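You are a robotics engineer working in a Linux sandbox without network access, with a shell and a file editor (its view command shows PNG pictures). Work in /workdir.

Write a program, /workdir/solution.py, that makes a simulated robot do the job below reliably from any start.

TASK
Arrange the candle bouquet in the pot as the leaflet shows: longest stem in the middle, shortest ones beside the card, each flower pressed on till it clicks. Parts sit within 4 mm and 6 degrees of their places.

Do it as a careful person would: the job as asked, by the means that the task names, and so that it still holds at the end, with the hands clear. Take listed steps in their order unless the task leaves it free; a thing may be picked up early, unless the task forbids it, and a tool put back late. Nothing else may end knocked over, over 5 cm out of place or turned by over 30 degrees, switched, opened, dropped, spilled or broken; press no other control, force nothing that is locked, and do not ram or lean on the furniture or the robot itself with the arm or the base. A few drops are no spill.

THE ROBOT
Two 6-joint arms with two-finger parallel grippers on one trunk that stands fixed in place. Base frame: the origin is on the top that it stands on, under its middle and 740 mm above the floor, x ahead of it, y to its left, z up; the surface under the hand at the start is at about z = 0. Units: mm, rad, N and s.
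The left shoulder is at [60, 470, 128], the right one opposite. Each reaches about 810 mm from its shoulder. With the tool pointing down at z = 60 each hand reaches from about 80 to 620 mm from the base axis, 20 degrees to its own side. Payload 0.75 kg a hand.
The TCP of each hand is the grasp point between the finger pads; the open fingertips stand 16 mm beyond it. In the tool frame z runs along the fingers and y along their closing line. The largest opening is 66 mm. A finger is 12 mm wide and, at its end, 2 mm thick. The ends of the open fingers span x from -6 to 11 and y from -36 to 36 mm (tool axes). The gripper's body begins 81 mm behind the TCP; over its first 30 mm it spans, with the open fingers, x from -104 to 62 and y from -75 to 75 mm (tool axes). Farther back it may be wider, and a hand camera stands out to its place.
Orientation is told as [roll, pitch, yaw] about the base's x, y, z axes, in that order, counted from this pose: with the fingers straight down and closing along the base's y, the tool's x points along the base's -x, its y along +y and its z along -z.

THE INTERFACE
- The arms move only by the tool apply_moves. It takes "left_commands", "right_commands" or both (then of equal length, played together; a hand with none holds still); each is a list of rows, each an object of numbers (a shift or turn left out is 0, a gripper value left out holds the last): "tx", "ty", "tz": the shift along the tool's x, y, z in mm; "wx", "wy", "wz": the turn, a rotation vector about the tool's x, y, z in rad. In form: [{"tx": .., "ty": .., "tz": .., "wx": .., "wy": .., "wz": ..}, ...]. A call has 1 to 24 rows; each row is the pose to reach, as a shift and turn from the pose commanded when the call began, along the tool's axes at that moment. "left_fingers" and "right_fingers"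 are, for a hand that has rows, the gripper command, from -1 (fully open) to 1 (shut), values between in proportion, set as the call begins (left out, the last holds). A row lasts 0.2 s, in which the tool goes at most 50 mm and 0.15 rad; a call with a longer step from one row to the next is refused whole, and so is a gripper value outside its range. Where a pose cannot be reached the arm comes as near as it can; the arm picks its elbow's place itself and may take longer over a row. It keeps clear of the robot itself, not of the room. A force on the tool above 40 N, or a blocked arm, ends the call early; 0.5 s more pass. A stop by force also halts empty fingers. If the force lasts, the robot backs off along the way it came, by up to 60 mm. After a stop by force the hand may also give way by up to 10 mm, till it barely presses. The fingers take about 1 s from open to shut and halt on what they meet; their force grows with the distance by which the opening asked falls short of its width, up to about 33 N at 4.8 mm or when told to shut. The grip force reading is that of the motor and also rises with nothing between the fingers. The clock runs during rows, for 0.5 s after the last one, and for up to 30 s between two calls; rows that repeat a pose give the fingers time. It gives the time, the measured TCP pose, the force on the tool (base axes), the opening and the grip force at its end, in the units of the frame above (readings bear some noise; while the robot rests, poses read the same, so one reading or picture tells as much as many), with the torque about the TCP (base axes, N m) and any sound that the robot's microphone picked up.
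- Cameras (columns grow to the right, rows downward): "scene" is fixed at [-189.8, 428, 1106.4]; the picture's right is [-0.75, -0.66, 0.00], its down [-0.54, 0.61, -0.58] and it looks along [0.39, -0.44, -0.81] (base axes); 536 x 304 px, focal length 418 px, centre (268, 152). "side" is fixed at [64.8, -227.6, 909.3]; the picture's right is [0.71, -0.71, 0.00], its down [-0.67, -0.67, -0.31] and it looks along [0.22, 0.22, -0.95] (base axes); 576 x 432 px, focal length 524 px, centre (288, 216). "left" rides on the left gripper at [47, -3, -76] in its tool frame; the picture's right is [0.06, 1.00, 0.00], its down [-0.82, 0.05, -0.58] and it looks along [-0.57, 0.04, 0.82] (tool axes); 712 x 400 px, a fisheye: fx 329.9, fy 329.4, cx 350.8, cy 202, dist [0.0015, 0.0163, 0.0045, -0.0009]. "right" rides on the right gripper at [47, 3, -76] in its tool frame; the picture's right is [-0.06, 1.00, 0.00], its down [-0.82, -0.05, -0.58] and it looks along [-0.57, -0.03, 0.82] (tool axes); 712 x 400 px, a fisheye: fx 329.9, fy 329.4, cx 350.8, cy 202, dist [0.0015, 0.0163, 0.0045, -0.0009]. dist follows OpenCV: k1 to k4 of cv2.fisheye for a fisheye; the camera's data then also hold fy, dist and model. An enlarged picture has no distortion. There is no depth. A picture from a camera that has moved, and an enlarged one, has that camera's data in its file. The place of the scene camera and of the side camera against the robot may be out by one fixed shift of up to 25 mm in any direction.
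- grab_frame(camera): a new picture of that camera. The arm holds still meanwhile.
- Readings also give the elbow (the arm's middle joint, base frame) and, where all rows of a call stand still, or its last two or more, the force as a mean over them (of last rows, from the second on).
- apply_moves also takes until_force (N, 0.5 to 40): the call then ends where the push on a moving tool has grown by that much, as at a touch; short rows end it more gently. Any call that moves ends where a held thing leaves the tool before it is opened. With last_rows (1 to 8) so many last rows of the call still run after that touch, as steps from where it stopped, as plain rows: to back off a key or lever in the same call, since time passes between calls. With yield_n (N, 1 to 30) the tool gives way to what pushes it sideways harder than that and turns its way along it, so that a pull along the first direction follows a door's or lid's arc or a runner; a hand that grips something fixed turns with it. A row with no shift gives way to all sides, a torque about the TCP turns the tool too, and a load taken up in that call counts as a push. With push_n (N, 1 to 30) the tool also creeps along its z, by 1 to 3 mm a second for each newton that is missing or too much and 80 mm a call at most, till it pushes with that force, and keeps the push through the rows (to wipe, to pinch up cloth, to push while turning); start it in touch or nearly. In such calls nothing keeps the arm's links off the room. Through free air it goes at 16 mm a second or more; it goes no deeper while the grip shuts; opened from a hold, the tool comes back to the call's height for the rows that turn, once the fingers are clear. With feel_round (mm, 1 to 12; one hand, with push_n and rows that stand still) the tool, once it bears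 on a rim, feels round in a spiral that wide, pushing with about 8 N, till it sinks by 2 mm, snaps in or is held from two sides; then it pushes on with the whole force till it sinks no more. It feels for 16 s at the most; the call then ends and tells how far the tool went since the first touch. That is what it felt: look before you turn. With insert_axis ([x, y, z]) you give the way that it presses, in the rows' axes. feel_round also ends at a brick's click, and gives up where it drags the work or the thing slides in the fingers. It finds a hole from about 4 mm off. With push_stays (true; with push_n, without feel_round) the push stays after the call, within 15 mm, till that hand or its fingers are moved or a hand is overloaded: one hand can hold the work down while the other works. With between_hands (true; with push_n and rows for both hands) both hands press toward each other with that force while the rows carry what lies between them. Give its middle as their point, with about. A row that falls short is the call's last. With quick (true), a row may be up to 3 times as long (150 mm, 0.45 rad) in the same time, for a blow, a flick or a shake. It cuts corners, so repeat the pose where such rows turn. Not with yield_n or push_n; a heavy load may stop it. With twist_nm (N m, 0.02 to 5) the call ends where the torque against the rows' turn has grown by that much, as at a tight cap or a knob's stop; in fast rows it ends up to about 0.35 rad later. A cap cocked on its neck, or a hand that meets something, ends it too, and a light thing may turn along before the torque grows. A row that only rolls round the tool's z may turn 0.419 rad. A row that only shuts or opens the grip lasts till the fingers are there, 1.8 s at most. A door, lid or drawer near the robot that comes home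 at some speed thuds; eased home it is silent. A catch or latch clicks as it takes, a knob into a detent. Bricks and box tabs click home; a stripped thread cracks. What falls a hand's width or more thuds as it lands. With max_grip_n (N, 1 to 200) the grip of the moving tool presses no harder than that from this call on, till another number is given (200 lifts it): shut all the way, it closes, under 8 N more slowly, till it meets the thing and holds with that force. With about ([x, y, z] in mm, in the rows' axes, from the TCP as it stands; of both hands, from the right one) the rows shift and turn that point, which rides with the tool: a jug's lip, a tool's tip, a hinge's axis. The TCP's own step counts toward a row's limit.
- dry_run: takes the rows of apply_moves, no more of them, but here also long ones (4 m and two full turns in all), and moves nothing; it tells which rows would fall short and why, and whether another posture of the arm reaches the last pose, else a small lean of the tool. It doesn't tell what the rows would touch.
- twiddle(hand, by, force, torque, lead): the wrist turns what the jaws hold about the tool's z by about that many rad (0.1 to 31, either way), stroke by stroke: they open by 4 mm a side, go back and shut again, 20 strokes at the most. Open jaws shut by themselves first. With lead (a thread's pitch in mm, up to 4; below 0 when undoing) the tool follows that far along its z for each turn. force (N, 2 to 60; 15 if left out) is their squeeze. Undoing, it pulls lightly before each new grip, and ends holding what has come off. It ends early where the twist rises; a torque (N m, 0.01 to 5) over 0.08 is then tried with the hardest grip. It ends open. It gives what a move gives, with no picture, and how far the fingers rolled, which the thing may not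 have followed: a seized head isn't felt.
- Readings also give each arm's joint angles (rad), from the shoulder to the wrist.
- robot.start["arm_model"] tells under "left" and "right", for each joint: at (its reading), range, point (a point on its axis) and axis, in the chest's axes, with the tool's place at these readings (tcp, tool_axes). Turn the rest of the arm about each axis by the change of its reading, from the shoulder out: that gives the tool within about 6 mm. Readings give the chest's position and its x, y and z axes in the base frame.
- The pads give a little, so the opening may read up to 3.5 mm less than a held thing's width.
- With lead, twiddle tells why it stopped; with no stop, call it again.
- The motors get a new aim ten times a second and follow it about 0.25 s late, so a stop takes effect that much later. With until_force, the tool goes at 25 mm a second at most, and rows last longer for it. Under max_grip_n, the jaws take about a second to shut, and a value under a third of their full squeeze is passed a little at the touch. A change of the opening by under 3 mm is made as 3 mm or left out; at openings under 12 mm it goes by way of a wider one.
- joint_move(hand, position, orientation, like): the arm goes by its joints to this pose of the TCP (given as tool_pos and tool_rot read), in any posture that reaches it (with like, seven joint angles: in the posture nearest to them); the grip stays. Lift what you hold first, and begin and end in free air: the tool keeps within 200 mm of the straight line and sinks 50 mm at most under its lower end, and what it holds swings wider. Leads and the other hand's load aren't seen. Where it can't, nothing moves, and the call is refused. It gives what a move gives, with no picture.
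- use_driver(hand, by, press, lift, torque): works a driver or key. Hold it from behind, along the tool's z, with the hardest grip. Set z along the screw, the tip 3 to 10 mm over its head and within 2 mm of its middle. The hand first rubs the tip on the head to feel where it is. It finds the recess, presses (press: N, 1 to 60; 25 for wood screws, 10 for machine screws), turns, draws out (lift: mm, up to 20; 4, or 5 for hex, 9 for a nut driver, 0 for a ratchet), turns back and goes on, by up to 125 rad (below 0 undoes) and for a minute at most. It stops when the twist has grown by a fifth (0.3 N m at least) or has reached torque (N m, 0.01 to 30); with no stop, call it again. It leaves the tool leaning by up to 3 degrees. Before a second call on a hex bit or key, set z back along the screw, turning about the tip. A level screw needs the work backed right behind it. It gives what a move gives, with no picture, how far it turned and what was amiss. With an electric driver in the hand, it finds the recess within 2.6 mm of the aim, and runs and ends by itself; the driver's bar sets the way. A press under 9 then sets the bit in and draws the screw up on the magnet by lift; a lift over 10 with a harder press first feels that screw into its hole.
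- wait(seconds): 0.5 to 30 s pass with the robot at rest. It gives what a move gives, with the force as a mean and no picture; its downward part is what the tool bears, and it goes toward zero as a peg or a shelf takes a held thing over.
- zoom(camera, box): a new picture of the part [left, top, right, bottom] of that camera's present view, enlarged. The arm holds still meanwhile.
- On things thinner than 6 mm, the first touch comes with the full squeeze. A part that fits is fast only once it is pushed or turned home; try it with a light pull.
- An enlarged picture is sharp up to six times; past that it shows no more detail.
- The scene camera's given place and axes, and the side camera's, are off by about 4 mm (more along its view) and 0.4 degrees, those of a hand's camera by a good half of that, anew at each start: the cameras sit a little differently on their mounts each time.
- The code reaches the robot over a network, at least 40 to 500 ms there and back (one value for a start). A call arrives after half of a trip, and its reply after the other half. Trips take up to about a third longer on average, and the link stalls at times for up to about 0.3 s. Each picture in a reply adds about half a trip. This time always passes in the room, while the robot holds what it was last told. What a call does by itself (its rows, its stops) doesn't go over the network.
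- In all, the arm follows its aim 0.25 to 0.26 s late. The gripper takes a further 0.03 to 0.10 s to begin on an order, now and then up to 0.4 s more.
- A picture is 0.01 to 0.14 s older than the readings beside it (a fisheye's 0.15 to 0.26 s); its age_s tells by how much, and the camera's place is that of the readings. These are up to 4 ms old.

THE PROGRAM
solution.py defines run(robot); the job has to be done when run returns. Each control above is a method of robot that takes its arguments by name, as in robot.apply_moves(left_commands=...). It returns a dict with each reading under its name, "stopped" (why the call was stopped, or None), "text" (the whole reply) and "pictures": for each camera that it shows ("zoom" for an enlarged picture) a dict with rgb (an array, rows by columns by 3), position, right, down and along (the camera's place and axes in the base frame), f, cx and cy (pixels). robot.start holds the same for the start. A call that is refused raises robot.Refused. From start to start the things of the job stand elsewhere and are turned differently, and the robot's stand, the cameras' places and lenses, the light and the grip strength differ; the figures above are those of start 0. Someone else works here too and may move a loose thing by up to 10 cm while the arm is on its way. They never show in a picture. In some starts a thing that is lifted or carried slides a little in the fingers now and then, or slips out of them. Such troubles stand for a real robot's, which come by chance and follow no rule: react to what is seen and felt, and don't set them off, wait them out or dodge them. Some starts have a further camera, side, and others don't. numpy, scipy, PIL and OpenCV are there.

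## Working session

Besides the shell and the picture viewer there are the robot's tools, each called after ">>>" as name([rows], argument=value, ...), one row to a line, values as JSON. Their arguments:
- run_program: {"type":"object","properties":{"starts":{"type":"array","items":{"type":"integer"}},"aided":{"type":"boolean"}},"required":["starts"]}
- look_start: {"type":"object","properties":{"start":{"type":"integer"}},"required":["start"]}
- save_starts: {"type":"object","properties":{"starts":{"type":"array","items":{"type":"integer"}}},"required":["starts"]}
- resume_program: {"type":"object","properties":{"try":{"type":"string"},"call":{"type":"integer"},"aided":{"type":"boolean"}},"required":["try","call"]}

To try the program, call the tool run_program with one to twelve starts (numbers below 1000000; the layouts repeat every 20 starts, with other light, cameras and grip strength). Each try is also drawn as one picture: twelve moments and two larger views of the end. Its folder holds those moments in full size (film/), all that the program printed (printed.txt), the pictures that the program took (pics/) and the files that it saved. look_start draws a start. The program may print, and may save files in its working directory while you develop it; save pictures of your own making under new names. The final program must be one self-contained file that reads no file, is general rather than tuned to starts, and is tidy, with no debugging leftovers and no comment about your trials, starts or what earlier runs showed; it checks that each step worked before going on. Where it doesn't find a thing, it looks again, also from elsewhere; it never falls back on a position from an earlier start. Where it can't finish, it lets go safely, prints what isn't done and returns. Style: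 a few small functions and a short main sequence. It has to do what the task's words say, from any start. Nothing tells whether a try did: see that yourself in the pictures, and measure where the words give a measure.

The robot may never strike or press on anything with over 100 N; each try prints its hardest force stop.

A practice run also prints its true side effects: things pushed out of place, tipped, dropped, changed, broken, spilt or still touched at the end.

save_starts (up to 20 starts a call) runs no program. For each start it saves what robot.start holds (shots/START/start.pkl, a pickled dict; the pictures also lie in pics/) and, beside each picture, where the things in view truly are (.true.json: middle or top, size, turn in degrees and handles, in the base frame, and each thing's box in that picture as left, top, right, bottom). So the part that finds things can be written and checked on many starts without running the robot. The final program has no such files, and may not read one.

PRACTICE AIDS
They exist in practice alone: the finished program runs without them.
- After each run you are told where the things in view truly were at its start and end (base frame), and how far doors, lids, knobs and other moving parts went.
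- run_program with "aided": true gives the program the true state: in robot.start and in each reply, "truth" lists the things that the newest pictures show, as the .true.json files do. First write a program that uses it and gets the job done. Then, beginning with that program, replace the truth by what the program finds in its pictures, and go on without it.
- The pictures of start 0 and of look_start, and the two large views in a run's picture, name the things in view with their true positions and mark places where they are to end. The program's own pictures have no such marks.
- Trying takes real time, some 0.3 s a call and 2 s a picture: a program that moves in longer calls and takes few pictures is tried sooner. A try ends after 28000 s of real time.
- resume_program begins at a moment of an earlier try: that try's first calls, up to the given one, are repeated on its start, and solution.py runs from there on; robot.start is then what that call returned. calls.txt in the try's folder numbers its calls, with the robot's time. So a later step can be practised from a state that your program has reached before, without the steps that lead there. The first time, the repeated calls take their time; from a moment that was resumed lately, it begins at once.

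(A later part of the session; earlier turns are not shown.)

```bash
cd /workdir && cat src/f_see.py src/g_pot.py src/h_survey.py
```

```text
# ---------------------------------------------------------------- seeing

# From which hue to which (degrees), and how strong.
COLOURS = {'clay': (14, 31.3, .6), 'wood': (31.3, 42.5, .45), 'yellow': (41, 68, .8), 'green': (70, 150, .4),
           'purple': (-130, -34, .3), 'pink': (-42, 16, .36), 'print': (-20, 22, .3), 'stick': (27, 44, .45),
           'leaf': (58, 150, .25)}


def tones(rgb):
    """Two colour differences and the brightness, all as logarithms."""
    r, g, b = np.moveaxis(np.log(cv2.GaussianBlur(rgb.astype(np.float32), (0, 0), .8) + 6), -1, 0)
    return np.dstack([r - (g + b) / 2, .866 * (g - b), np.maximum(np.maximum(r, g), b)])


def table_tone(rgb):
    tone = tones(rgb).reshape(-1, 3)
    grey = tone[(norm(tone[:, :2], axis=1) < .25) & (tone[:, 2] > np.percentile(tone[:, 2], 90) - .8)]
    return np.median(grey, 0)


def ramp(x, low, high):
    return np.clip((x - low) / (high - low), 0, 1)


def likeness(tone, colour):
    """How much these tones, taken against the table's, look like the colour."""
    strength, light = np.hypot(tone[..., 0], tone[..., 1]), tone[..., 2]
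    if colour == 'hole':
        return -light / .6
    if colour == 'dark':
        return ramp(light, -.55, -.7) * (1 - likeness(tone, 'green'))
    if colour == 'table':
        return (strength < .2) & (abs(light) < .35)
    if colour == 'white':                   # brighter than the table, or warmer, in the glow of the block or the pot
        plain = np.clip(1.2 + 2.5 * light, .3, 2.7) + ramp(tone[..., 0], .08, .16)
        return np.maximum(ramp(strength, .48, .36) * plain, 1.5 * likeness(tone, 'print'))
    hue, (low, high, usual) = np.degrees(np.arctan2(tone[..., 1], tone[..., 0])), COLOURS[colour]
    if colour in ('green', 'yellow'):       # in the pot's glow a stem turns dark olive, and a rose deep orange
        low = low - (28 * ramp(light, -.5, -.9) if colour == 'green' else 6 * ramp(strength, .7, .9))
    shade = np.clip(1.2 - 1.5 * light, .6, 2) if colour == 'stick' else 1
    return ramp(np.minimum(hue - low, high - hue), -1.5, 1.5) * ramp(strength / usual, .2, .9) * shade


def pixels(camera, x, y, z):
    """Where points, given in the camera's axes, are in its picture."""
    if camera.get('model') == 'fisheye':
        off = np.hypot(x, y) + 1e-9
        angle = np.arctan2(off, z)
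        z = off / (angle * np.polyval([*camera['dist'][::-1], 1], angle * angle) + 1e-9)
    return np.stack([camera['cx'] + camera['f'] * x / z, camera['cy'] + camera.get('fy', camera['f']) * y / z], -1)


class View:
    """A picture from a hand camera: the whole frame, or enlarged round some points."""

    def __init__(self, room, arm, points=None):
        arm.call('wait', seconds=.5)
        self.room, self.arm, self.q = room, arm, arm.q
        self.hands = np.vstack([each.body() for each in room.arms])
        self.other_tool = room.other(arm).tool()
        if points is None:
            self.camera = arm.call('grab_frame', camera=arm.hand)['pictures'][arm.hand]
        else:
            spots = pixels(arm.camera, *carry(inv(arm.eye(self.q)), points).T)
            size = np.array(arm.camera['rgb'].shape[1::-1])
            half = np.clip(np.ptp(spots, axis=0).max() / 2 + 25, 50, 195)
            centre = np.clip((spots.min(0) + spots.max(0)) / 2, half, size - half)
            box = np.r_[centre - half, centre + half].astype(int).tolist()
            self.camera = arm.call('zoom', camera=arm.hand, box=box)['pictures']['zoom']
        rgb = self.camera.pop('rgb')
        if arm.white is None:
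            arm.white = table_tone(rgb)
        self.tone = (tones(rgb) - arm.white).astype(np.float32)
        self.offset = inv(arm.reading() @ arm.mount) @ lens(self.camera)
        self.place()

    def place(self):
        self.pose = self.arm.eye(self.q) @ self.offset

    def project(self, points):
        return pixels(self.camera, *np.moveaxis(carry(inv(self.pose), points), -1, 0))

    def shows(self, spots):
        return ((spots > 2) & (spots < np.array(self.tone.shape[1::-1]) - 3)).all(-1)

    def sample(self, spots):
        spots = spots.astype(np.float32)
        return cv2.remap(self.tone, spots[..., 0], spots[..., 1], cv2.INTER_LINEAR, borderMode=cv2.BORDER_REPLICATE)


def outline(view, pose, pieces, is_hole):
    """Points on the outline of convex pieces, or of a hole through them, with their normals in the picture."""
    hulls = []
    for piece in pieces:
        piece = carry(pose, piece)
        ring = piece[cv2.convexHull(view.project(piece).astype(np.float32), returnPoints=False)[:, 0]]
        corners = view.project(ring)
        sides = np.roll(corners, -1, 0) - corners
        arc = np.r_[0, np.cumsum(norm(sides, axis=1))]
        marks = np.linspace(0, arc[-1], int(np.clip(arc[-1] / 10, 16, 120)), endpoint=False)
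        points = np.stack([np.interp(marks, arc, np.r_[v, v[0]]) for v in ring.T], 1)
        normals = unit(sides[:, ::-1] * [1, -1])
        hulls.append((points, normals[np.searchsorted(arc, marks, 'right') - 1], normals, (normals * corners).sum(1)))
    kept = []
    for hull in hulls:
        spots, keep = view.project(hull[0]), np.ones(len(hull[0]), bool)
        for other in hulls:
            if other is not hull:
                outside = (spots @ other[2].T - other[3]).max(1)
                keep &= outside < 0 if is_hole else outside > 2
        kept.append(np.c_[hull[0], hull[1]][keep & view.shows(spots)])
    return np.split(np.vstack(kept), [3], 1)


def screened(points, eyes, balls, things, colour=None):
    """Whether the points are hidden from the eyes by balls or things, or stand before a thing of their colour."""
    way, steps = unit(eyes - points)[..., None, :], np.arange(-128, 130, 5)
    rays, offsets = points[..., None, :] + way * steps[:, None], balls[:, :3] - points[..., None, :]
    along, reach = (offsets * way).sum(-1), norm(eyes - points, axis=-1)[..., None] - balls[:, 3] - 10
    hidden = ((along > 0) & (along < reach) & ((offsets ** 2).sum(-1) - along ** 2 < (balls[:, 3] + 2.5) ** 2)).any(-1)
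    for thing in things:
        hidden |= (distance(thing, rays if thing.kind.colour == colour else rays[..., steps > 3, :]) < 1).any(-1)
    return hidden


def others(room, thing):
    """All that is known in the room, but for the thing itself."""
    things = room.things() + room.held()
    alike = [other for other in things if other.kind.name == thing.kind.name]
    itself = min(alike, key=lambda other: norm(other.middle - thing.middle), default=None)
    return [other for other in things if other is not itself]


def edges(view, pose, kind, reach, things):
    """The outline points in plain sight, their normals in the picture, how far out the edge lies (nan: none), their weight."""
    found = []
    for colour, pieces in kind.shapes:
        points, normals = outline(view, pose, pieces, colour == 'hole')
        plain = ~screened(points, view.pose[:3, 3], view.hands, things, colour)
        points, normals = points[plain], normals[plain]
        if not len(points):
            continue
        steps = np.arange(-26.5, 27) * reach / 20
        scale = view.camera['f'] / carry(inv(view.pose), points)[:, 2:]
        tone = view.sample(view.project(points)[:, None] + (steps * scale)[..., None] * normals[:, None])
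        total = np.cumsum(likeness(tone, colour), 1)
        contrast = (2 * total[:, 6:47] - total[:, :41] - total[:, 12:53]) / 6
        best = (contrast * (1 - .3 * np.linspace(-1, 1, 41) ** 2)).argmax(1)
        out = np.where(contrast.max(1) > .4, (best - 20) * reach / 20, np.nan)
        ragged = np.searchsorted(kind.ragged, carry(inv(pose), points)[:, 2]) == 1
        found.append(np.c_[points, normals, out, np.where(ragged, .05, 1)])
    return np.vstack(found + [np.zeros((0, 7))])


def fit(thing, views, spread, pivot=0, shake=.05, reaches=(8, 5, 3, 2, 1.5)):
    """The thing's pose that brings its outline onto the edges in the views, and the share that then matches.

    spread tells how far it may be off: sideways, up, in tilt and in turn, about the point pivot up its axis.
    shake tells how far each camera may be off, and the views are corrected by what is found.
    """
    centre, things = (thing.pose @ rise(pivot))[:3, 3], others(views[0].room, thing)
    prior = 1 / np.r_[np.repeat(spread, [2, 1, 2, 1]), [shake] * 2 * len(views)] ** 2
    total, pose = np.zeros(len(prior)), thing.pose
    for reach in reaches:
        rows, gaps, weights, shown = [], [], [], np.zeros(2)
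        for i, view in enumerate(views):
            found = edges(view, pose, thing.kind, reach, things)
            shown += len(found), found[:, 6].sum()
            points, normals, out, weight = np.split(found[np.isfinite(found[:, 5])], [3, 5, 6], 1)
            local = carry(inv(view.pose), points)
            across = np.c_[normals, -(normals * local[:, :2]).sum(1) / local[:, 2]] @ view.pose[:3, :3].T
            rows.append(np.c_[across, np.cross(points - centre - total[:3], across), np.kron(np.eye(len(views))[i], normals)])
            gaps.append(out[:, 0])
            weights.append(weight[:, 0])
        rows, gaps, weights, step = np.vstack(rows), np.concatenate(gaps), np.concatenate(weights), np.zeros(len(prior))
        for scale in (reach, reach / 2, reach / 4, reach / 4):
            trust = rows.T * weights / (1 + weights ** .5 * ((gaps - rows @ step) / scale) ** 2) ** 2
            step = np.linalg.solve(trust @ rows + np.diag(prior), trust @ gaps - prior * total)
        total += step
        pose = shift(centre) @ twist(total[:6]) @ shift(-centre) @ thing.pose
        for view, nudge in zip(views, step[6:].reshape(-1, 2)):
            view.pose = view.pose @ shift(np.r_[-nudge, 0])
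    matched = weights @ np.exp(-weights ** .5 * (1.5 * (gaps - rows @ step) / reach) ** 2)
    return pose, matched / (shown[1] + 1e-9) * min(shown[0] / 30, 1)


def sight(room, arm, eyes, thing):
    """The share of the thing that stands out plainly for this arm's camera, from each of the eyes."""
    points = np.vstack([piece for _, pieces in thing.kind.shapes for piece in pieces])
    points = points[np.searchsorted(thing.kind.ragged, points[:, 2]) != 1]
    points = carry(thing.pose, points[::len(points) // 30 + 1])
    return 1 - screened(points, eyes[:, None], room.other(arm).body(), others(room, thing), thing.kind.colour).mean(1)


def turn_to(room, arm, points, slopes, known=(), things=(), closest=160, roll=.6):
    """Point the arm's camera at the points, from above by slopes (degrees), across the known views, things in sight."""
    middle, count = (points.min(0) + points.max(0)) / 2, 3000
    closest = max(closest, 2.2 * norm(points - middle, axis=1).max())
    away = closest + 250 * RANDOM.random(count) ** 2
    eyes = shift(middle) @ spin(RANDOM.uniform(0, 2 * np.pi, count)) @ pitch(np.radians(90 + RANDOM.uniform(*slopes, count)))
    eyes = eyes @ rise(-away)
    tools = eyes @ spin(RANDOM.normal(0, roll, count)) @ pitch(RANDOM.uniform(.35, .5, count)) @ shift(-arm.mount[:3, 3])
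    q = arm.solve(tools)
    alike = np.max([abs(eyes[:, :3, 2] @ unit(middle - pose[:3, 3])) for pose in known] + [np.zeros(count)], 0)
    cost = 2 * alike ** 2 + (away - closest) / 200 + .08 * norm(q - arm.q, axis=1)
    good = np.flatnonzero((slack(q) > .15) & (abs(q[:, 4]) > .3) & (tools[:, 2, 3] > 75))
    margin = room.safety(arm, q[good])
    cost[good] -= np.minimum(margin, 50) / 50
    good = good[margin > 18]
    good = good[np.argsort(cost[good])[:200]]
    for thing in things:
        cost[good] -= 4 * sight(room, arm, eyes[good, :3, 3], thing)
    travel(room, arm, *q[good[np.argsort(cost[good])[:5]]])


def corners(thing, inset=0):
    """Points round a thing."""
    rings = [lathe((max(half) - inset, z0 + inset), (max(half) - inset, z1 - inset)) for *half, z0, z1 in thing.kind.solids]
    return carry(thing.pose, np.vstack(rings)[::6])


def look(room, arm, things, slopes, known=(), frame=None):
    """An enlarged view of the things, or of the points frame, from a new place."""
    frame = np.vstack([corners(thing) for thing in things]) if frame is None else frame
    turn_to(room, arm, frame, slopes, known, things)
    return View(room, arm, frame)


def best_fit(things, views, *spread, **options):
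    """The best of some guesses, fitted to the views, and its match."""
    poses, results = [view.pose for view in views], []
    for thing in things:
        pose, match = fit(thing, views, *spread, **options)
        results.append((Thing(thing.kind, pose), match))
        for view, pose in zip(views, poses):
            view.pose = pose
    return max(results, key=lambda result: result[1])
# ---------------------------------------------------------------- finding the pot, and calibrating on it

SWEEP = [(230, 150), (380, 170), (330, 20), (380, -50), (330, -210), (140, -120)]
TABLE = grid(np.arange(0, 541, 4), np.arange(-360, 361, 4), np.arange(2, 180, 4)).astype(np.float32)


def sweep(room):
    """Whole frames of the table from above, from many sides, taken by empty hands."""
    views, arms = [], [arm for arm in room.arms if not arm.load]
    for x, y in SWEEP:
        arm = arms[0 if y > 0 else -1]
        park(room, room.other(arm))
        for slopes in (45, 60), (60, 85):
            with suppress(NoWay):
                turn_to(room, arm, np.array([[x, y, 40]]), slopes, [view.pose for view in views[-2:]], closest=270)
                views.append(View(room, arm))
    park(room, arm)
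    return views


def fit_body(pose, view):
    return fit(Thing(POT_BODY, pose), [view], [30, 30, .05, .001], -30, reaches=(60, 40, 25, 15, 8, 5))


def move_pot(room, pose):
    for thing in room.placed.values():
        thing.pose = pose @ inv(room.pot.pose) @ thing.pose
    room.pot = room.pot or Thing(POT, pose)
    room.pot.pose = pose


def find_pot(room, views):
    """The pot stands where most views show clay, turned so that its holes fall on dark spots."""
    points = TABLE[:, :, 13]
    votes = sum(likeness(view.sample(spots), 'clay') * view.shows(spots)
                for view in views for spots in [view.project(points)])
    votes = ndimage.gaussian_filter(votes, 8)
    pose, darkness = shift([*points.reshape(-1, 3)[votes.argmax(), :2], POT_TOP]), 0
    turns = spin(np.radians(np.arange(0, 360, 2)))
    for view in views:
        seen, match = fit_body(pose, view)
        light = view.sample(view.project(carry(seen @ turns, [[x, y, -1] for *_, x, y in HOLES + [SLOT]])))[..., 2]
        darkness = darkness + (np.median(light) - light).clip(0, .6).sum(1) * (match > .4)
    pose = pose @ turns[ndimage.gaussian_filter1d(darkness, 1.5, mode='wrap').argmax()]
    pot, _ = best_fit([Thing(POT, pose)], views, [9, .01, 1e-4, .05], shake=2, reaches=(25, 12, 8, 6, 5))
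    if not darkness.any():
        raise Trouble('the pot is not to be seen')
    move_pot(room, pot.pose)


def adjust(room, sightings):
    """Fit the pot's place and both arms' calibrations to all sightings of the pot."""
    def misfit(x):
        room.pot.pose = shift([*x[:2], POT_TOP]) @ spin(x[2])
        gaps = [x[3:]]
        for arm, values in zip(room.arms, x[3:].reshape(2, -1)):
            arm.calibration = values * SPREAD
            if sightings[arm]:
                q, seen = map(np.array, zip(*sightings[arm]))
                gaps += list(untwist(inv(room.pot.pose) @ arm.eye(q) @ seen) / np.repeat([.7, .0035], 3))
        return np.concatenate(gaps)

    start = np.r_[untwist(room.pot.pose)[[0, 1, 5]], np.ravel([arm.calibration / SPREAD for arm in room.arms])]
    misfit(least_squares(misfit, start, loss='soft_l1', f_scale=2, ftol=1e-4).x)


def calibrate(room, sightings, slopes, count):
    """Add about count sightings of the pot for each arm."""
    for arm in room.arms:
        park(room, room.other(arm))
        seen = sightings[arm]
        wanted, eyes = len(seen) + count, [arm.eye(q) for q, _ in seen]
        for _ in range(2 * count):
            turn_to(room, arm, corners(room.pot), slopes, eyes, [room.pot], roll=1.)
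            pose, match = fit_body(room.pot.pose, View(room, arm))
            limit = max(80 / (1 + len(seen)), 16)
            if match < .2 or norm((pose - room.pot.pose)[:3, 3]) > limit:
                raise Trouble('the pot is not where it was')
            view = View(room, arm, corners(Thing(POT, pose)))
            eyes.append(view.pose)
            turned = [Thing(POT, pose @ spin(angle)) for angle in (-.12, 0, .12)]
            pot, match = best_fit(turned, [view], [9, 9, .1, .1], reaches=(6, 4, 3, 2, 1.5))
            if match > .5 and norm(untwist(inv(room.pot.pose) @ pot.pose)[3:]) < limit / 300:
                seen.append((view.q, view.offset @ inv(view.pose) @ pot.pose))
                adjust(room, sightings)
            if len(seen) == wanted:
                break
        if len(seen) < 3:
            raise Trouble(f'the {arm.hand} camera does not make out the pot')


# ---------------------------------------------------------------- finding the parts

def hulls(room, views):
    """For each colour, the cells over the table that most views show in it, placed things left out."""
    cells, colours = TABLE.reshape(-1, 3), ('leaf', 'pink', 'purple', 'yellow', 'wood', 'white')
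    votes = np.zeros((len(cells), len(colours)), np.int8)
    for view in views:
        least = view.tone[..., 2] - norm(view.tone[..., :2], axis=-1)
        bright = (ndimage.white_tophat(least, 25) > .2) & (likeness(view.tone, 'white') > 1.3)
        masks = [likeness(view.tone, colour) > .6 for colour in colours[:-1]] + [bright]
        seen = np.dstack([cv2.dilate(mask.astype(np.uint8), np.ones((3, 3))) for mask in masks]) > 0
        dark, clay = (likeness(view.tone, colour) > .5 for colour in ('dark', 'clay'))
        ballots = np.where(seen, 2, np.where(np.array([dark, dark | clay])[..., None], 0, -3)).astype(np.int8)
        for part in np.array_split(np.arange(len(cells)), 8):
            spots = view.project(cells[part])
            part, (u, v) = part[view.shows(spots)], spots[view.shows(spots)].round().astype(int).T
            votes[part] += ballots[(cells[part, 2] < POT_TOP).astype(int), v, u]
    found = {}
    for colour, count in zip(colours, votes.T):
        points = cells[count > 4].astype(float)
        for thing in [room.pot, *room.placed.values()]:
            points = points[distance(thing, points) > (2 if thing is room.pot else 10)]
        found[colour] = points
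    return found


def clusters(points, least):
    """The groups of cells that nearly adjoin."""
    cells, mask = tuple(((points - TABLE[0, 0, 0]) / 4).round().astype(int).T), np.zeros(TABLE.shape[:3], bool)
    mask[cells] = True
    labels = ndimage.label(ndimage.binary_dilation(mask), np.ones((3, 3, 3)))[0][cells]
    return [points[labels == label] for label in np.flatnonzero(np.bincount(labels) >= least)]


def blobs(group):
    """The middles of the round heaps in a group of cells."""
    while len(group) > 150:
        middle = group[np.argmax((cdist(group[::9], group) < 18).sum(1)) * 9]
        for _ in range(4):
            middle = group[norm(group - middle, axis=1) < 26].mean(0)
        yield middle
        group = group[norm(group - middle, axis=1) > 32]


def attitudes(kind, middle, count):
    """A flower standing there, or lying in any of count directions."""
    leans = [np.eye(4)] + [spin(2 * np.pi * i / count) @ pitch(np.pi / 2) for i in range(count)]
    return [Thing(kind, shift(middle) @ lean @ rise(-kind.centre)) for lean in leans]


def guesses(colour, group):
    """For each thing that may have given these cells, the poses that it may have."""
    middle, size = group.mean(0), np.ptp(group, axis=0)
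    axis, level = (np.linalg.eigh(np.cov(group.T[:n]))[1][:, -1] for n in (3, 2))
    heading = spin(np.arctan2(level[1], level[0]))
    if colour == 'wood':
        return [[Thing(BLOCK, shift([*middle[:2], 0]) @ heading)]] * (len(group) > 3000)
    if colour == 'white':
        leans = [spin(angle, 1, 2) @ rise(-53) for angle in (0, 1.57, -1.57)]
        return [[Thing(CARD, shift(middle) @ heading @ lean) for lean in leans]] * int(28 < norm(size) < 90)
    if colour == 'leaf':
        along, top = (group - middle) @ axis, group[:, 2].max()
        standing = size[2] > .6 * norm(size[:2])
        kind = min((LONG, MEDIUM, SHORT), key=lambda kind: abs(kind.length - (top - 2 if standing else np.ptp(along))))
        ends = [(middle + along.max() * axis, axis), (middle + along.min() * axis, -axis)]
        ends += [([*middle[:2], kind.length + 6], np.array([0, 0, 1]))] * int(standing)
        return [[Thing(kind, pointing(*end) @ rise(-kind.length)) for end in ends]]
    kind = next(kind for kind in KIT if kind.colour == colour)
    return [attitudes(kind, middle, 5) for middle in blobs(group)] if size.max() < 110 else []


def find_parts(room, views):
    """Note the loose things; return the kinds that are missing."""
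    missing, room.loose = list(KIT), []
    options = [things for colour, points in hulls(room, views).items() for group in clusters(points, 15)
               for things in guesses(colour, group)]
    options += [[Thing(place.kind, room.pot.pose @ place.pose)] for place, stem in STEM_UNDER.items()
                if stem in room.placed and place not in room.placed]
    found = [best_fit(things, views, [5, 4, .04, .1], things[0].kind.centre, shake=1, reaches=(12, 8, 6, 5))
             for things in options]
    for thing in [*room.placed] + [arm.load for arm in room.arms if arm.load]:
        missing.remove(thing.kind)
    for thing, match in sorted(found, key=lambda result: -result[1] - (result[0].kind is BLOCK)):
        points = corners(thing)
        rests = min(points[:, 2].min(), *(distance(other, points).min() for other in room.things())) < 14
        alone = all(norm(thing.middle - other.middle) > 20 for other in room.loose if other.kind is not BLOCK)
        if match > .22 and thing.kind in missing and rests and alone:
            missing.remove(thing.kind)
            room.loose.append(thing)
    return missing


def find_placed(room, views):
    """Note which places are filled. A flower counts only if it has clicked."""
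    for place in PLACES:
        if any(STEM_UNDER.get(other) is place for other in room.placed):
            continue
        part = room.placed.get(place, Thing(place.kind, room.pot.pose @ place.pose))
        match = best_fit([part], views, [2, 1, .01, .01], shake=1, reaches=(6, 4, 3))[1]
        if match > .45 and place not in STEM_UNDER:
            room.placed[place] = part
        elif match < .12:
            room.placed.pop(place, None)


def survey(room):
    """Find the pot and the parts; the first time, calibrate the arms as well."""
    for arm in room.arms:
        park(room, arm)
    room.unseen = max([190] + [corners(part)[:, 2].max() + 10 for part in room.placed.values()])
    room.loose = []
    views, sightings = sweep(room), {arm: [] for arm in room.arms}
    find_pot(room, views)
    if not room.calibrated:
        calibrate(room, sightings, (40, 80), 4)
        for view in views:
            view.place()
    find_placed(room, views)
    if find_parts(room, views):
        find_parts(room, views + sweep(room))
    room.unseen = 0
    room.far = max(room.far, *(thing.middle[0] + thing.kind.solids[0][0] + 10 for thing in room.things()))
    if not room.calibrated:
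        room.left = max(thing.middle[1] for thing in room.things()) + 85
        calibrate(room, sightings, (20, 45), 3)
        room.calibrated = True


def watch(room, arm):
    """Make sure, with this arm's camera as it stands, that no bare table shows where a thing should be."""
    view = View(room, arm)
    for thing in room.pot, *room.loose:
        if thing.kind is POT or thing.kind in FLOWERS:
            spots = view.project(corners(thing, 12))
            if (likeness(view.sample(spots[None])[0], 'table') & view.shows(spots)).mean() > .3:
                raise Trouble(f'the {thing.kind.name} is not where it was')


def stands(flower, views):
    """Whether the flower opens upwards: there the folds of its petals cast fine shadows, while its side is smooth."""
    points, folds = flower.middle + lathe((2, 14), (5, 13), (7, 12)), []
    for view in views:
        scale = view.camera['f'] / norm(view.pose[:3, 3] - flower.middle)
        fine, coarse = (cv2.GaussianBlur(view.tone[..., 2], (0, 0), size * scale) for size in (.3, 1))
        spots = view.project(points).astype(np.float32)[None]
        folds.append(cv2.remap(abs(fine - coarse), spots[..., 0], spots[..., 1], cv2.INTER_LINEAR).clip(0, .1))
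    return np.mean(folds) > .025


def turned(thing, turn):
    """The thing, turned about its middle."""
    return Thing(thing.kind, thing.pose @ rise(thing.kind.centre) @ turn @ rise(-thing.kind.centre))


def refit(guesses, views, tilt=.2):
    kind = guesses[0].kind
    thing, match = best_fit(guesses, views, [5, 4, tilt, .4], kind.centre, shake=1, reaches=(8, 5, 4, 3, 2, 1.5))
    if match < .25:
        raise Trouble(f'the {kind.name} is not where it was')
    return thing, match


def inspect(room, part):
    """Measure a loose part from close by."""
    arm, views, is_flower = room.arms[int(part.middle[1] < 0)], [], part.kind in FLOWERS
    park(room, room.other(arm))
    for slopes in (50, 70) if is_flower else (35, 55), (30, 50):
        views.append(look(room, arm, [part], slopes, [view.pose for view in views]))
        watch(room, room.other(arm))
        found = refit(attitudes(part.kind, part.middle, 8) if is_flower else [part, turned(part, pitch(np.pi))], views)[0]
    if is_flower and stands(found, views):
        found = refit(attitudes(part.kind, found.middle, 0), views, 1e-4)[0]
    elif is_flower:
        views.append(look(room, arm, [found], (30, 60), [view.pose for view in views]))
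        found = refit(attitudes(part.kind, found.middle, 16)[1:], views, .05)[0]
    lowest = min(carry(found.pose, piece)[:, 2].min() for _, pieces in part.kind.shapes for piece in pieces)
    part.pose = rise(-lowest * (lowest < 2.5)) @ found.pose
```

```bash
cd /workdir && cat src/i_work.py
```

```text
# ---------------------------------------------------------------- the work

def approach(room, arm, tool, offset):
    """Travel to the pose offset from the tool pose, in the posture that was rated for it."""
    travel(room, arm, arm.solve(offset, arm.solve(tool, np.zeros(6))))


def seize(room, move):
    """Close in on the part by the hand's own camera and grip it."""
    arm, part, grasp = move.arm, move.part, move.grasp
    park(room, room.other(arm))
    arm.width = grasp.width
    arm.grip(grasp.width + SPARE)
    approach(room, arm, part.pose @ grasp.tool, part.pose @ grasp.tool @ rise(-50))
    for back in (22, 0):
        watch(room, room.other(arm))
        view = View(room, arm, corners(part))
        part.pose, match = fit(part, [view], [2, 1, .005, .02], part.kind.centre, reaches=(6, 4, 3, 2, 1.5))
        if match < .2:
            raise Trouble(f'the {part.kind.name} is not where it was')
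        tool = part.pose @ grasp.tool @ rise(-back)
        arm.settle(tool, -15 * tool[:3, 2], 3 if back else 1.2)
    arm.grip(0)
    arm.grip(0)
    if not arm.holds():
        raise Trouble(f'the {part.kind.name} is not between the fingers')


def take(room, move):
    room.tried.append(move.arm)
    seize(room, move)
    room.loose.remove(move.part)
    arm, start = move.arm, move.arm.tool()
    arm.load = Thing(move.part.kind, inv(start) @ move.part.pose)
    for height in 8, 22, 45:
        arm.slide(rise(height) @ start, 4)
    watch(room, room.other(arm))


def margins(room, arm, goal):
    """By what margin the arm can set its load down at goal, for each turn of the load."""
    return rate(room, arm, arm.load, goal, [Grasp(inv(arm.load.pose), arm.width, 0)])[0]


def hover(room, arm, goal, height):
    """Carry the load to height over goal, turned as suits the arm best."""
    park(room, room.other(arm))
    free = margins(room, arm, goal)
    if free.max() < -2:
        raise Trouble(f'the {arm.load.kind.name} cannot be set down as it is held')
    arm.load.pose = arm.load.pose @ inv(arm.load.kind.turns[free.argmax()])
    tool = goal @ inv(arm.load.pose)
    approach(room, arm, tool, rise(height) @ tool)


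def let_go(arm):
    """Open the fingers and draw back; return the thing that they held."""
    part, arm.load = arm.load and Thing(arm.load.kind, arm.tool() @ arm.load.pose), None
    for opening in arm.read('finger_gap') + 4, arm.width + SPARE:
        arm.grip(min(opening, OPEN))
    arm.slide(arm.tool() @ rise(-45), 6)
    return part


def put_down(room, arm, spot=None):
    """Put the load on the table: on the spot given, or where that is easiest."""
    if spot is None:
        spot = max(free_spots(room, arm.load.kind, 16), key=lambda spot: margins(room, arm, spot).max() + 3 * spot[2, 2])
    hover(room, arm, spot, 30)
    arm.lower(spot @ inv(arm.load.pose), 10)
    room.loose.append(let_go(arm))
    park(room, arm)


def support(room, place):
    return room.placed[STEM_UNDER[place]] if place in STEM_UNDER else room.pot


def entry(room, place):
    """The pose of a part as it meets its hole or its peg."""
    pose = room.pot.pose @ place.pose @ rise(DEPTH)
    if place in STEM_UNDER:
        stem = support(room, place)
        pose[:3, 3] = carry(stem.pose, [[0, 0, stem.kind.length]])[0]
    return pose


def two_views(room, arm, things, slopes, frame=None):
    first = look(room, arm, things, slopes, frame=frame)
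    return [first, look(room, arm, things, slopes, [first.pose], frame)]


def find_again(room, thing, views):
    """Correct the place of the pot, or of a stem in it, by the views."""
    if thing is room.pot:
        pose, match = fit(thing, views, [3, .01, 1e-4, .02], shake=1.5)
    else:
        pose, match = fit(thing, views, [3, 1, .01, .001], thing.kind.length, shake=1)
    if match < .35:
        raise Trouble(f'the {thing.kind.name} is not where it was')
    if thing is room.pot:
        move_pot(room, pose)
    thing.pose = pose


def measure(room, arm, place):
    """Let the other hand see the load over its place, and correct both; tell how large the correction is."""
    (load,), under, gate = room.held(), support(room, place), entry(room, place)
    before = gate @ inv(arm.load.pose)
    frame = np.r_[corners(load), corners(under)[6:] if under is room.pot else carry(gate, lathe((9, -50)))]
    views = two_views(room, room.other(arm), [load, under], (20, 45) if under is room.pot else (0, 25), frame)
    find_again(room, under, views)
    for view in views:
        view.pose = arm.tool() @ inv(view.other_tool) @ view.pose
    (load,), pivot = room.held(), inv(arm.load.pose)[2, 3]
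    fits = [best_fit([load], views, spread, pivot, reaches=(reach, 8, 5, 3, 2, 1.5))
            for spread, reach in (([3, 3, .003 if place in STEM_UNDER else .05, .05], 5), ([6, 6, .2, .1], 16))]
    slid = fits[1][1] > fits[0][1] + .1 and (place not in STEM_UNDER or fits[1][0].pose[:3, 2] @ load.pose[:3, 2] < .992)
    load, match = fits[int(slid)]
    if match < .35:
        raise Trouble(f'the {place.kind.name} is not in the hand as it was')
    arm.load.pose = inv(arm.tool()) @ load.pose
    return norm(untwist(inv(entry(room, place)) @ before @ arm.load.pose) * [1, 1, .4, 40, 40, 20])


def line_up(room, arm, place):
    """Bring the load to just over its entry, and correct its pose till the pictures agree with it."""
    correction = np.inf
    for _ in range(6):
        close = correction < 8
        if close:
            arm.settle(entry(room, place) @ rise(7) @ inv(arm.load.pose), [0, 0, 15], 1.5)
        else:
            hover(room, arm, release_pose(room, place), 25 + (PEG if place in STEM_UNDER else DEPTH - SHORT_BY))
        correction = measure(room, arm, place)
        if close and correction < 2.5:
            return arm.settle(entry(room, place) @ rise(5) @ inv(arm.load.pose), [0, 0, 15], .8, 4)
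    raise Trouble(f'the {place.kind.name} does not come into line')


def set_in(room, arm, place):
    """Lower a stem or the card into its hole."""
    tool = release_pose(room, place) @ inv(arm.load.pose)
    if arm.lower(tool, 12, 4) > 8:
        arm.feel()
    if arm.tool()[2, 3] - tool[2, 3] > 8:
        raise Trouble(f'the {place.kind.name} does not go into its hole')


def press_on(room, arm, place):
    """Slide a flower onto its peg and press till it clicks; then ease off, with the stem upright."""
    room.readings['clicked'] = False
    home = entry(room, place) @ rise(-PEG) @ inv(arm.load.pose)
    if arm.lower(rise(2) @ home, 12, 3) > 4:
        raise Trouble(f'the {place.kind.name} does not go onto its peg')
    arm.lower(rise(-15) @ home, 36, 3)
    if not room.readings['clicked']:
        raise Trouble(f'the {place.kind.name} does not click')
    room.readings['clicked'] = False
    arm.creep(rise(1) @ release_pose(room, place) @ inv(arm.load.pose))


def check(room, arm, place):
    """By what shift a placed part is off its place, as this arm's camera sees it."""
    part = room.placed[place]
    views = two_views(room, arm, [part, room.pot], (20, 40), np.r_[corners(part), corners(room.pot)[6:]])
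    find_again(room, room.pot, views)
    part.pose, match = fit(part, views, [3, 3, .015 if place in STEM_UNDER else .04, .04], part.kind.centre)
    if match < .3 or part.pose[2, 2] < np.cos(np.radians(6)):
        raise Trouble(f'the {part.kind.name} is not in its place')
    return part.middle - Thing(place.kind, room.pot.pose @ place.pose).middle


def deliver(room, arm, place):
    line_up(room, arm, place)
    (press_on if place in STEM_UNDER else set_in)(room, arm, place)
    room.placed[place], room.setbacks, room.tried = Thing(place.kind, room.pot.pose @ place.pose), 0, []
    let_go(arm)
    park(room, arm)
    check(room, room.other(arm), place)


def straighten(room, flower, lean):
    """Stand a leaning flower upright by closing the fingers on it where it should be."""
    moves = []
    for arm in room.arms:
        for grasp, margins in zip(flower.kind.grasps, rate(room, arm, flower, flower.pose, flower.kind.grasps)):
            for tool, margin in zip(flower.kind.turns @ grasp.tool, margins):
                closing = (flower.pose @ tool)[:3, 1]
                merit = margin - grasp.cost - 3 * max(5 - margin, 0) - 2 * norm(np.cross(closing, lean))
                moves.append(Move(merit, arm, flower, replace(grasp, tool=tool @ shift([0, -closing @ lean, 0]))))
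    move = max(moves, key=lambda move: move.merit)
    if move.merit < -10:
        raise Trouble(f'the {flower.kind.name} leans and cannot be reached')
    seize(room, move)
    tool = move.arm.tool()
    across = lean - tool[:3, 1] * (tool[:3, 1] @ lean)
    if norm(across) > 1.2:
        move.arm.creep(shift(-across) @ tool)
    let_go(move.arm)
    park(room, move.arm)


def review(room):
    """The holes are loose enough to let a tall flower lean out of its place; straighten those that do."""
    arm, further = room.arms[int(room.pot.middle[1] < 0)], {place: np.zeros(3) for place in TALL}
    for _ in range(9):
        park(room, room.other(arm))
        leans = {place: check(room, arm, place) * [1, 1, 0] for place in TALL}
        place = max(TALL, key=lambda place: norm(leans[place]))
        if norm(leans[place]) < 3:
            return
        straighten(room, room.placed[place], .9 * leans[place] + further[place])
        further[place] += .2 * leans[place]
    raise Trouble('a flower keeps leaning')


def card_fits_last(room):
    """Whether a hand can still reach the slot when all else is in. If not, the card goes in before its neighbours."""
    full = copy(room)
    full.placed = {place: Thing(place.kind, room.pot.pose @ place.pose) for place in PLACES[:-1]}
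    full.loose, full.tried = [thing for thing in room.loose if thing.kind in (BLOCK, CARD)], []
    return all(plan(full, card, PLACES[-1]).merit > -4 for card in room.loose if card.kind is CARD)


def next_place(room):
    """The place that is due, and the parts for it; of two places alike, the one farther from the parts."""
    kind = next(place.kind for place in PLACES if place not in room.placed)
    if kind is SHORT and (any(thing.kind is CARD for thing in room.held()) or not card_fits_last(room)):
        kind = CARD
    parts = [part for part in room.loose if part.kind is kind]
    places = [place for place in PLACES if place.kind is kind and place not in room.placed]
    return max(places, key=lambda place: sum(norm(release_pose(room, place)[:3, 3] - part.middle) for part in parts)), parts


def work(room):
    """Make one move towards the finished bouquet."""
    place, parts = next_place(room)
    for arm in room.arms:
        if arm.load and arm.load.kind is place.kind and room.setbacks % 3:
            return deliver(room, arm, place)
        if arm.load:
            return put_down(room, arm)
    if not parts:
        raise Trouble(f'no {place.kind.name} is to be seen')
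    part = max(parts, key=lambda part: best_move(room, part, release_pose(room, place)).merit)
    inspect(room, part)
    move = plan(room, part, place)
    if move.merit < -10:
        raise Trouble(f'the {part.kind.name} cannot be brought to its place')
    take(room, move)
    if move.place:
        deliver(room, move.arm, place)
    else:
        put_down(room, move.arm, move.spot)


def attempt(step, *arguments):
    """Whether a step worked; if not, say why."""
    try:
        step(*arguments)
        return True
    except Trouble as trouble:
        print(f'Trouble: {trouble}.')
        return False


def back_out(room, arm):
    """After a trouble, draw the hand away from the things."""
    near = room.safety(arm, arm.q[None])[0] < 18
    if arm.load and arm.holds():
        if near:
            arm.slide(rise(40) @ arm.tool(), 6)
    elif arm.load or near:
        let_go(arm)


def arrange(room):
    survey(room)
    for _ in range(3 * len(PLACES)):
        if len(room.placed) == len(PLACES):
            return review(room)
        work(room)
    raise Trouble('the parts do not come to their places')


def run(robot):
    room = Room(robot)
    while not (finished := attempt(arrange, room)) and room.setbacks < 6:
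        room.setbacks += 1
        for arm in room.arms:
            attempt(back_out, room, arm)
    for arm in room.arms:
        attempt(back_out, room, arm)
        if arm.load:
            attempt(put_down, room, arm)
        attempt(park, room, arm)
    undone = [place.kind.name for place in PLACES if place not in room.placed] or ['the last check of the flowers']
    print('The bouquet is finished.' if finished else f"Not done: {', '.join(undone)}.")
```

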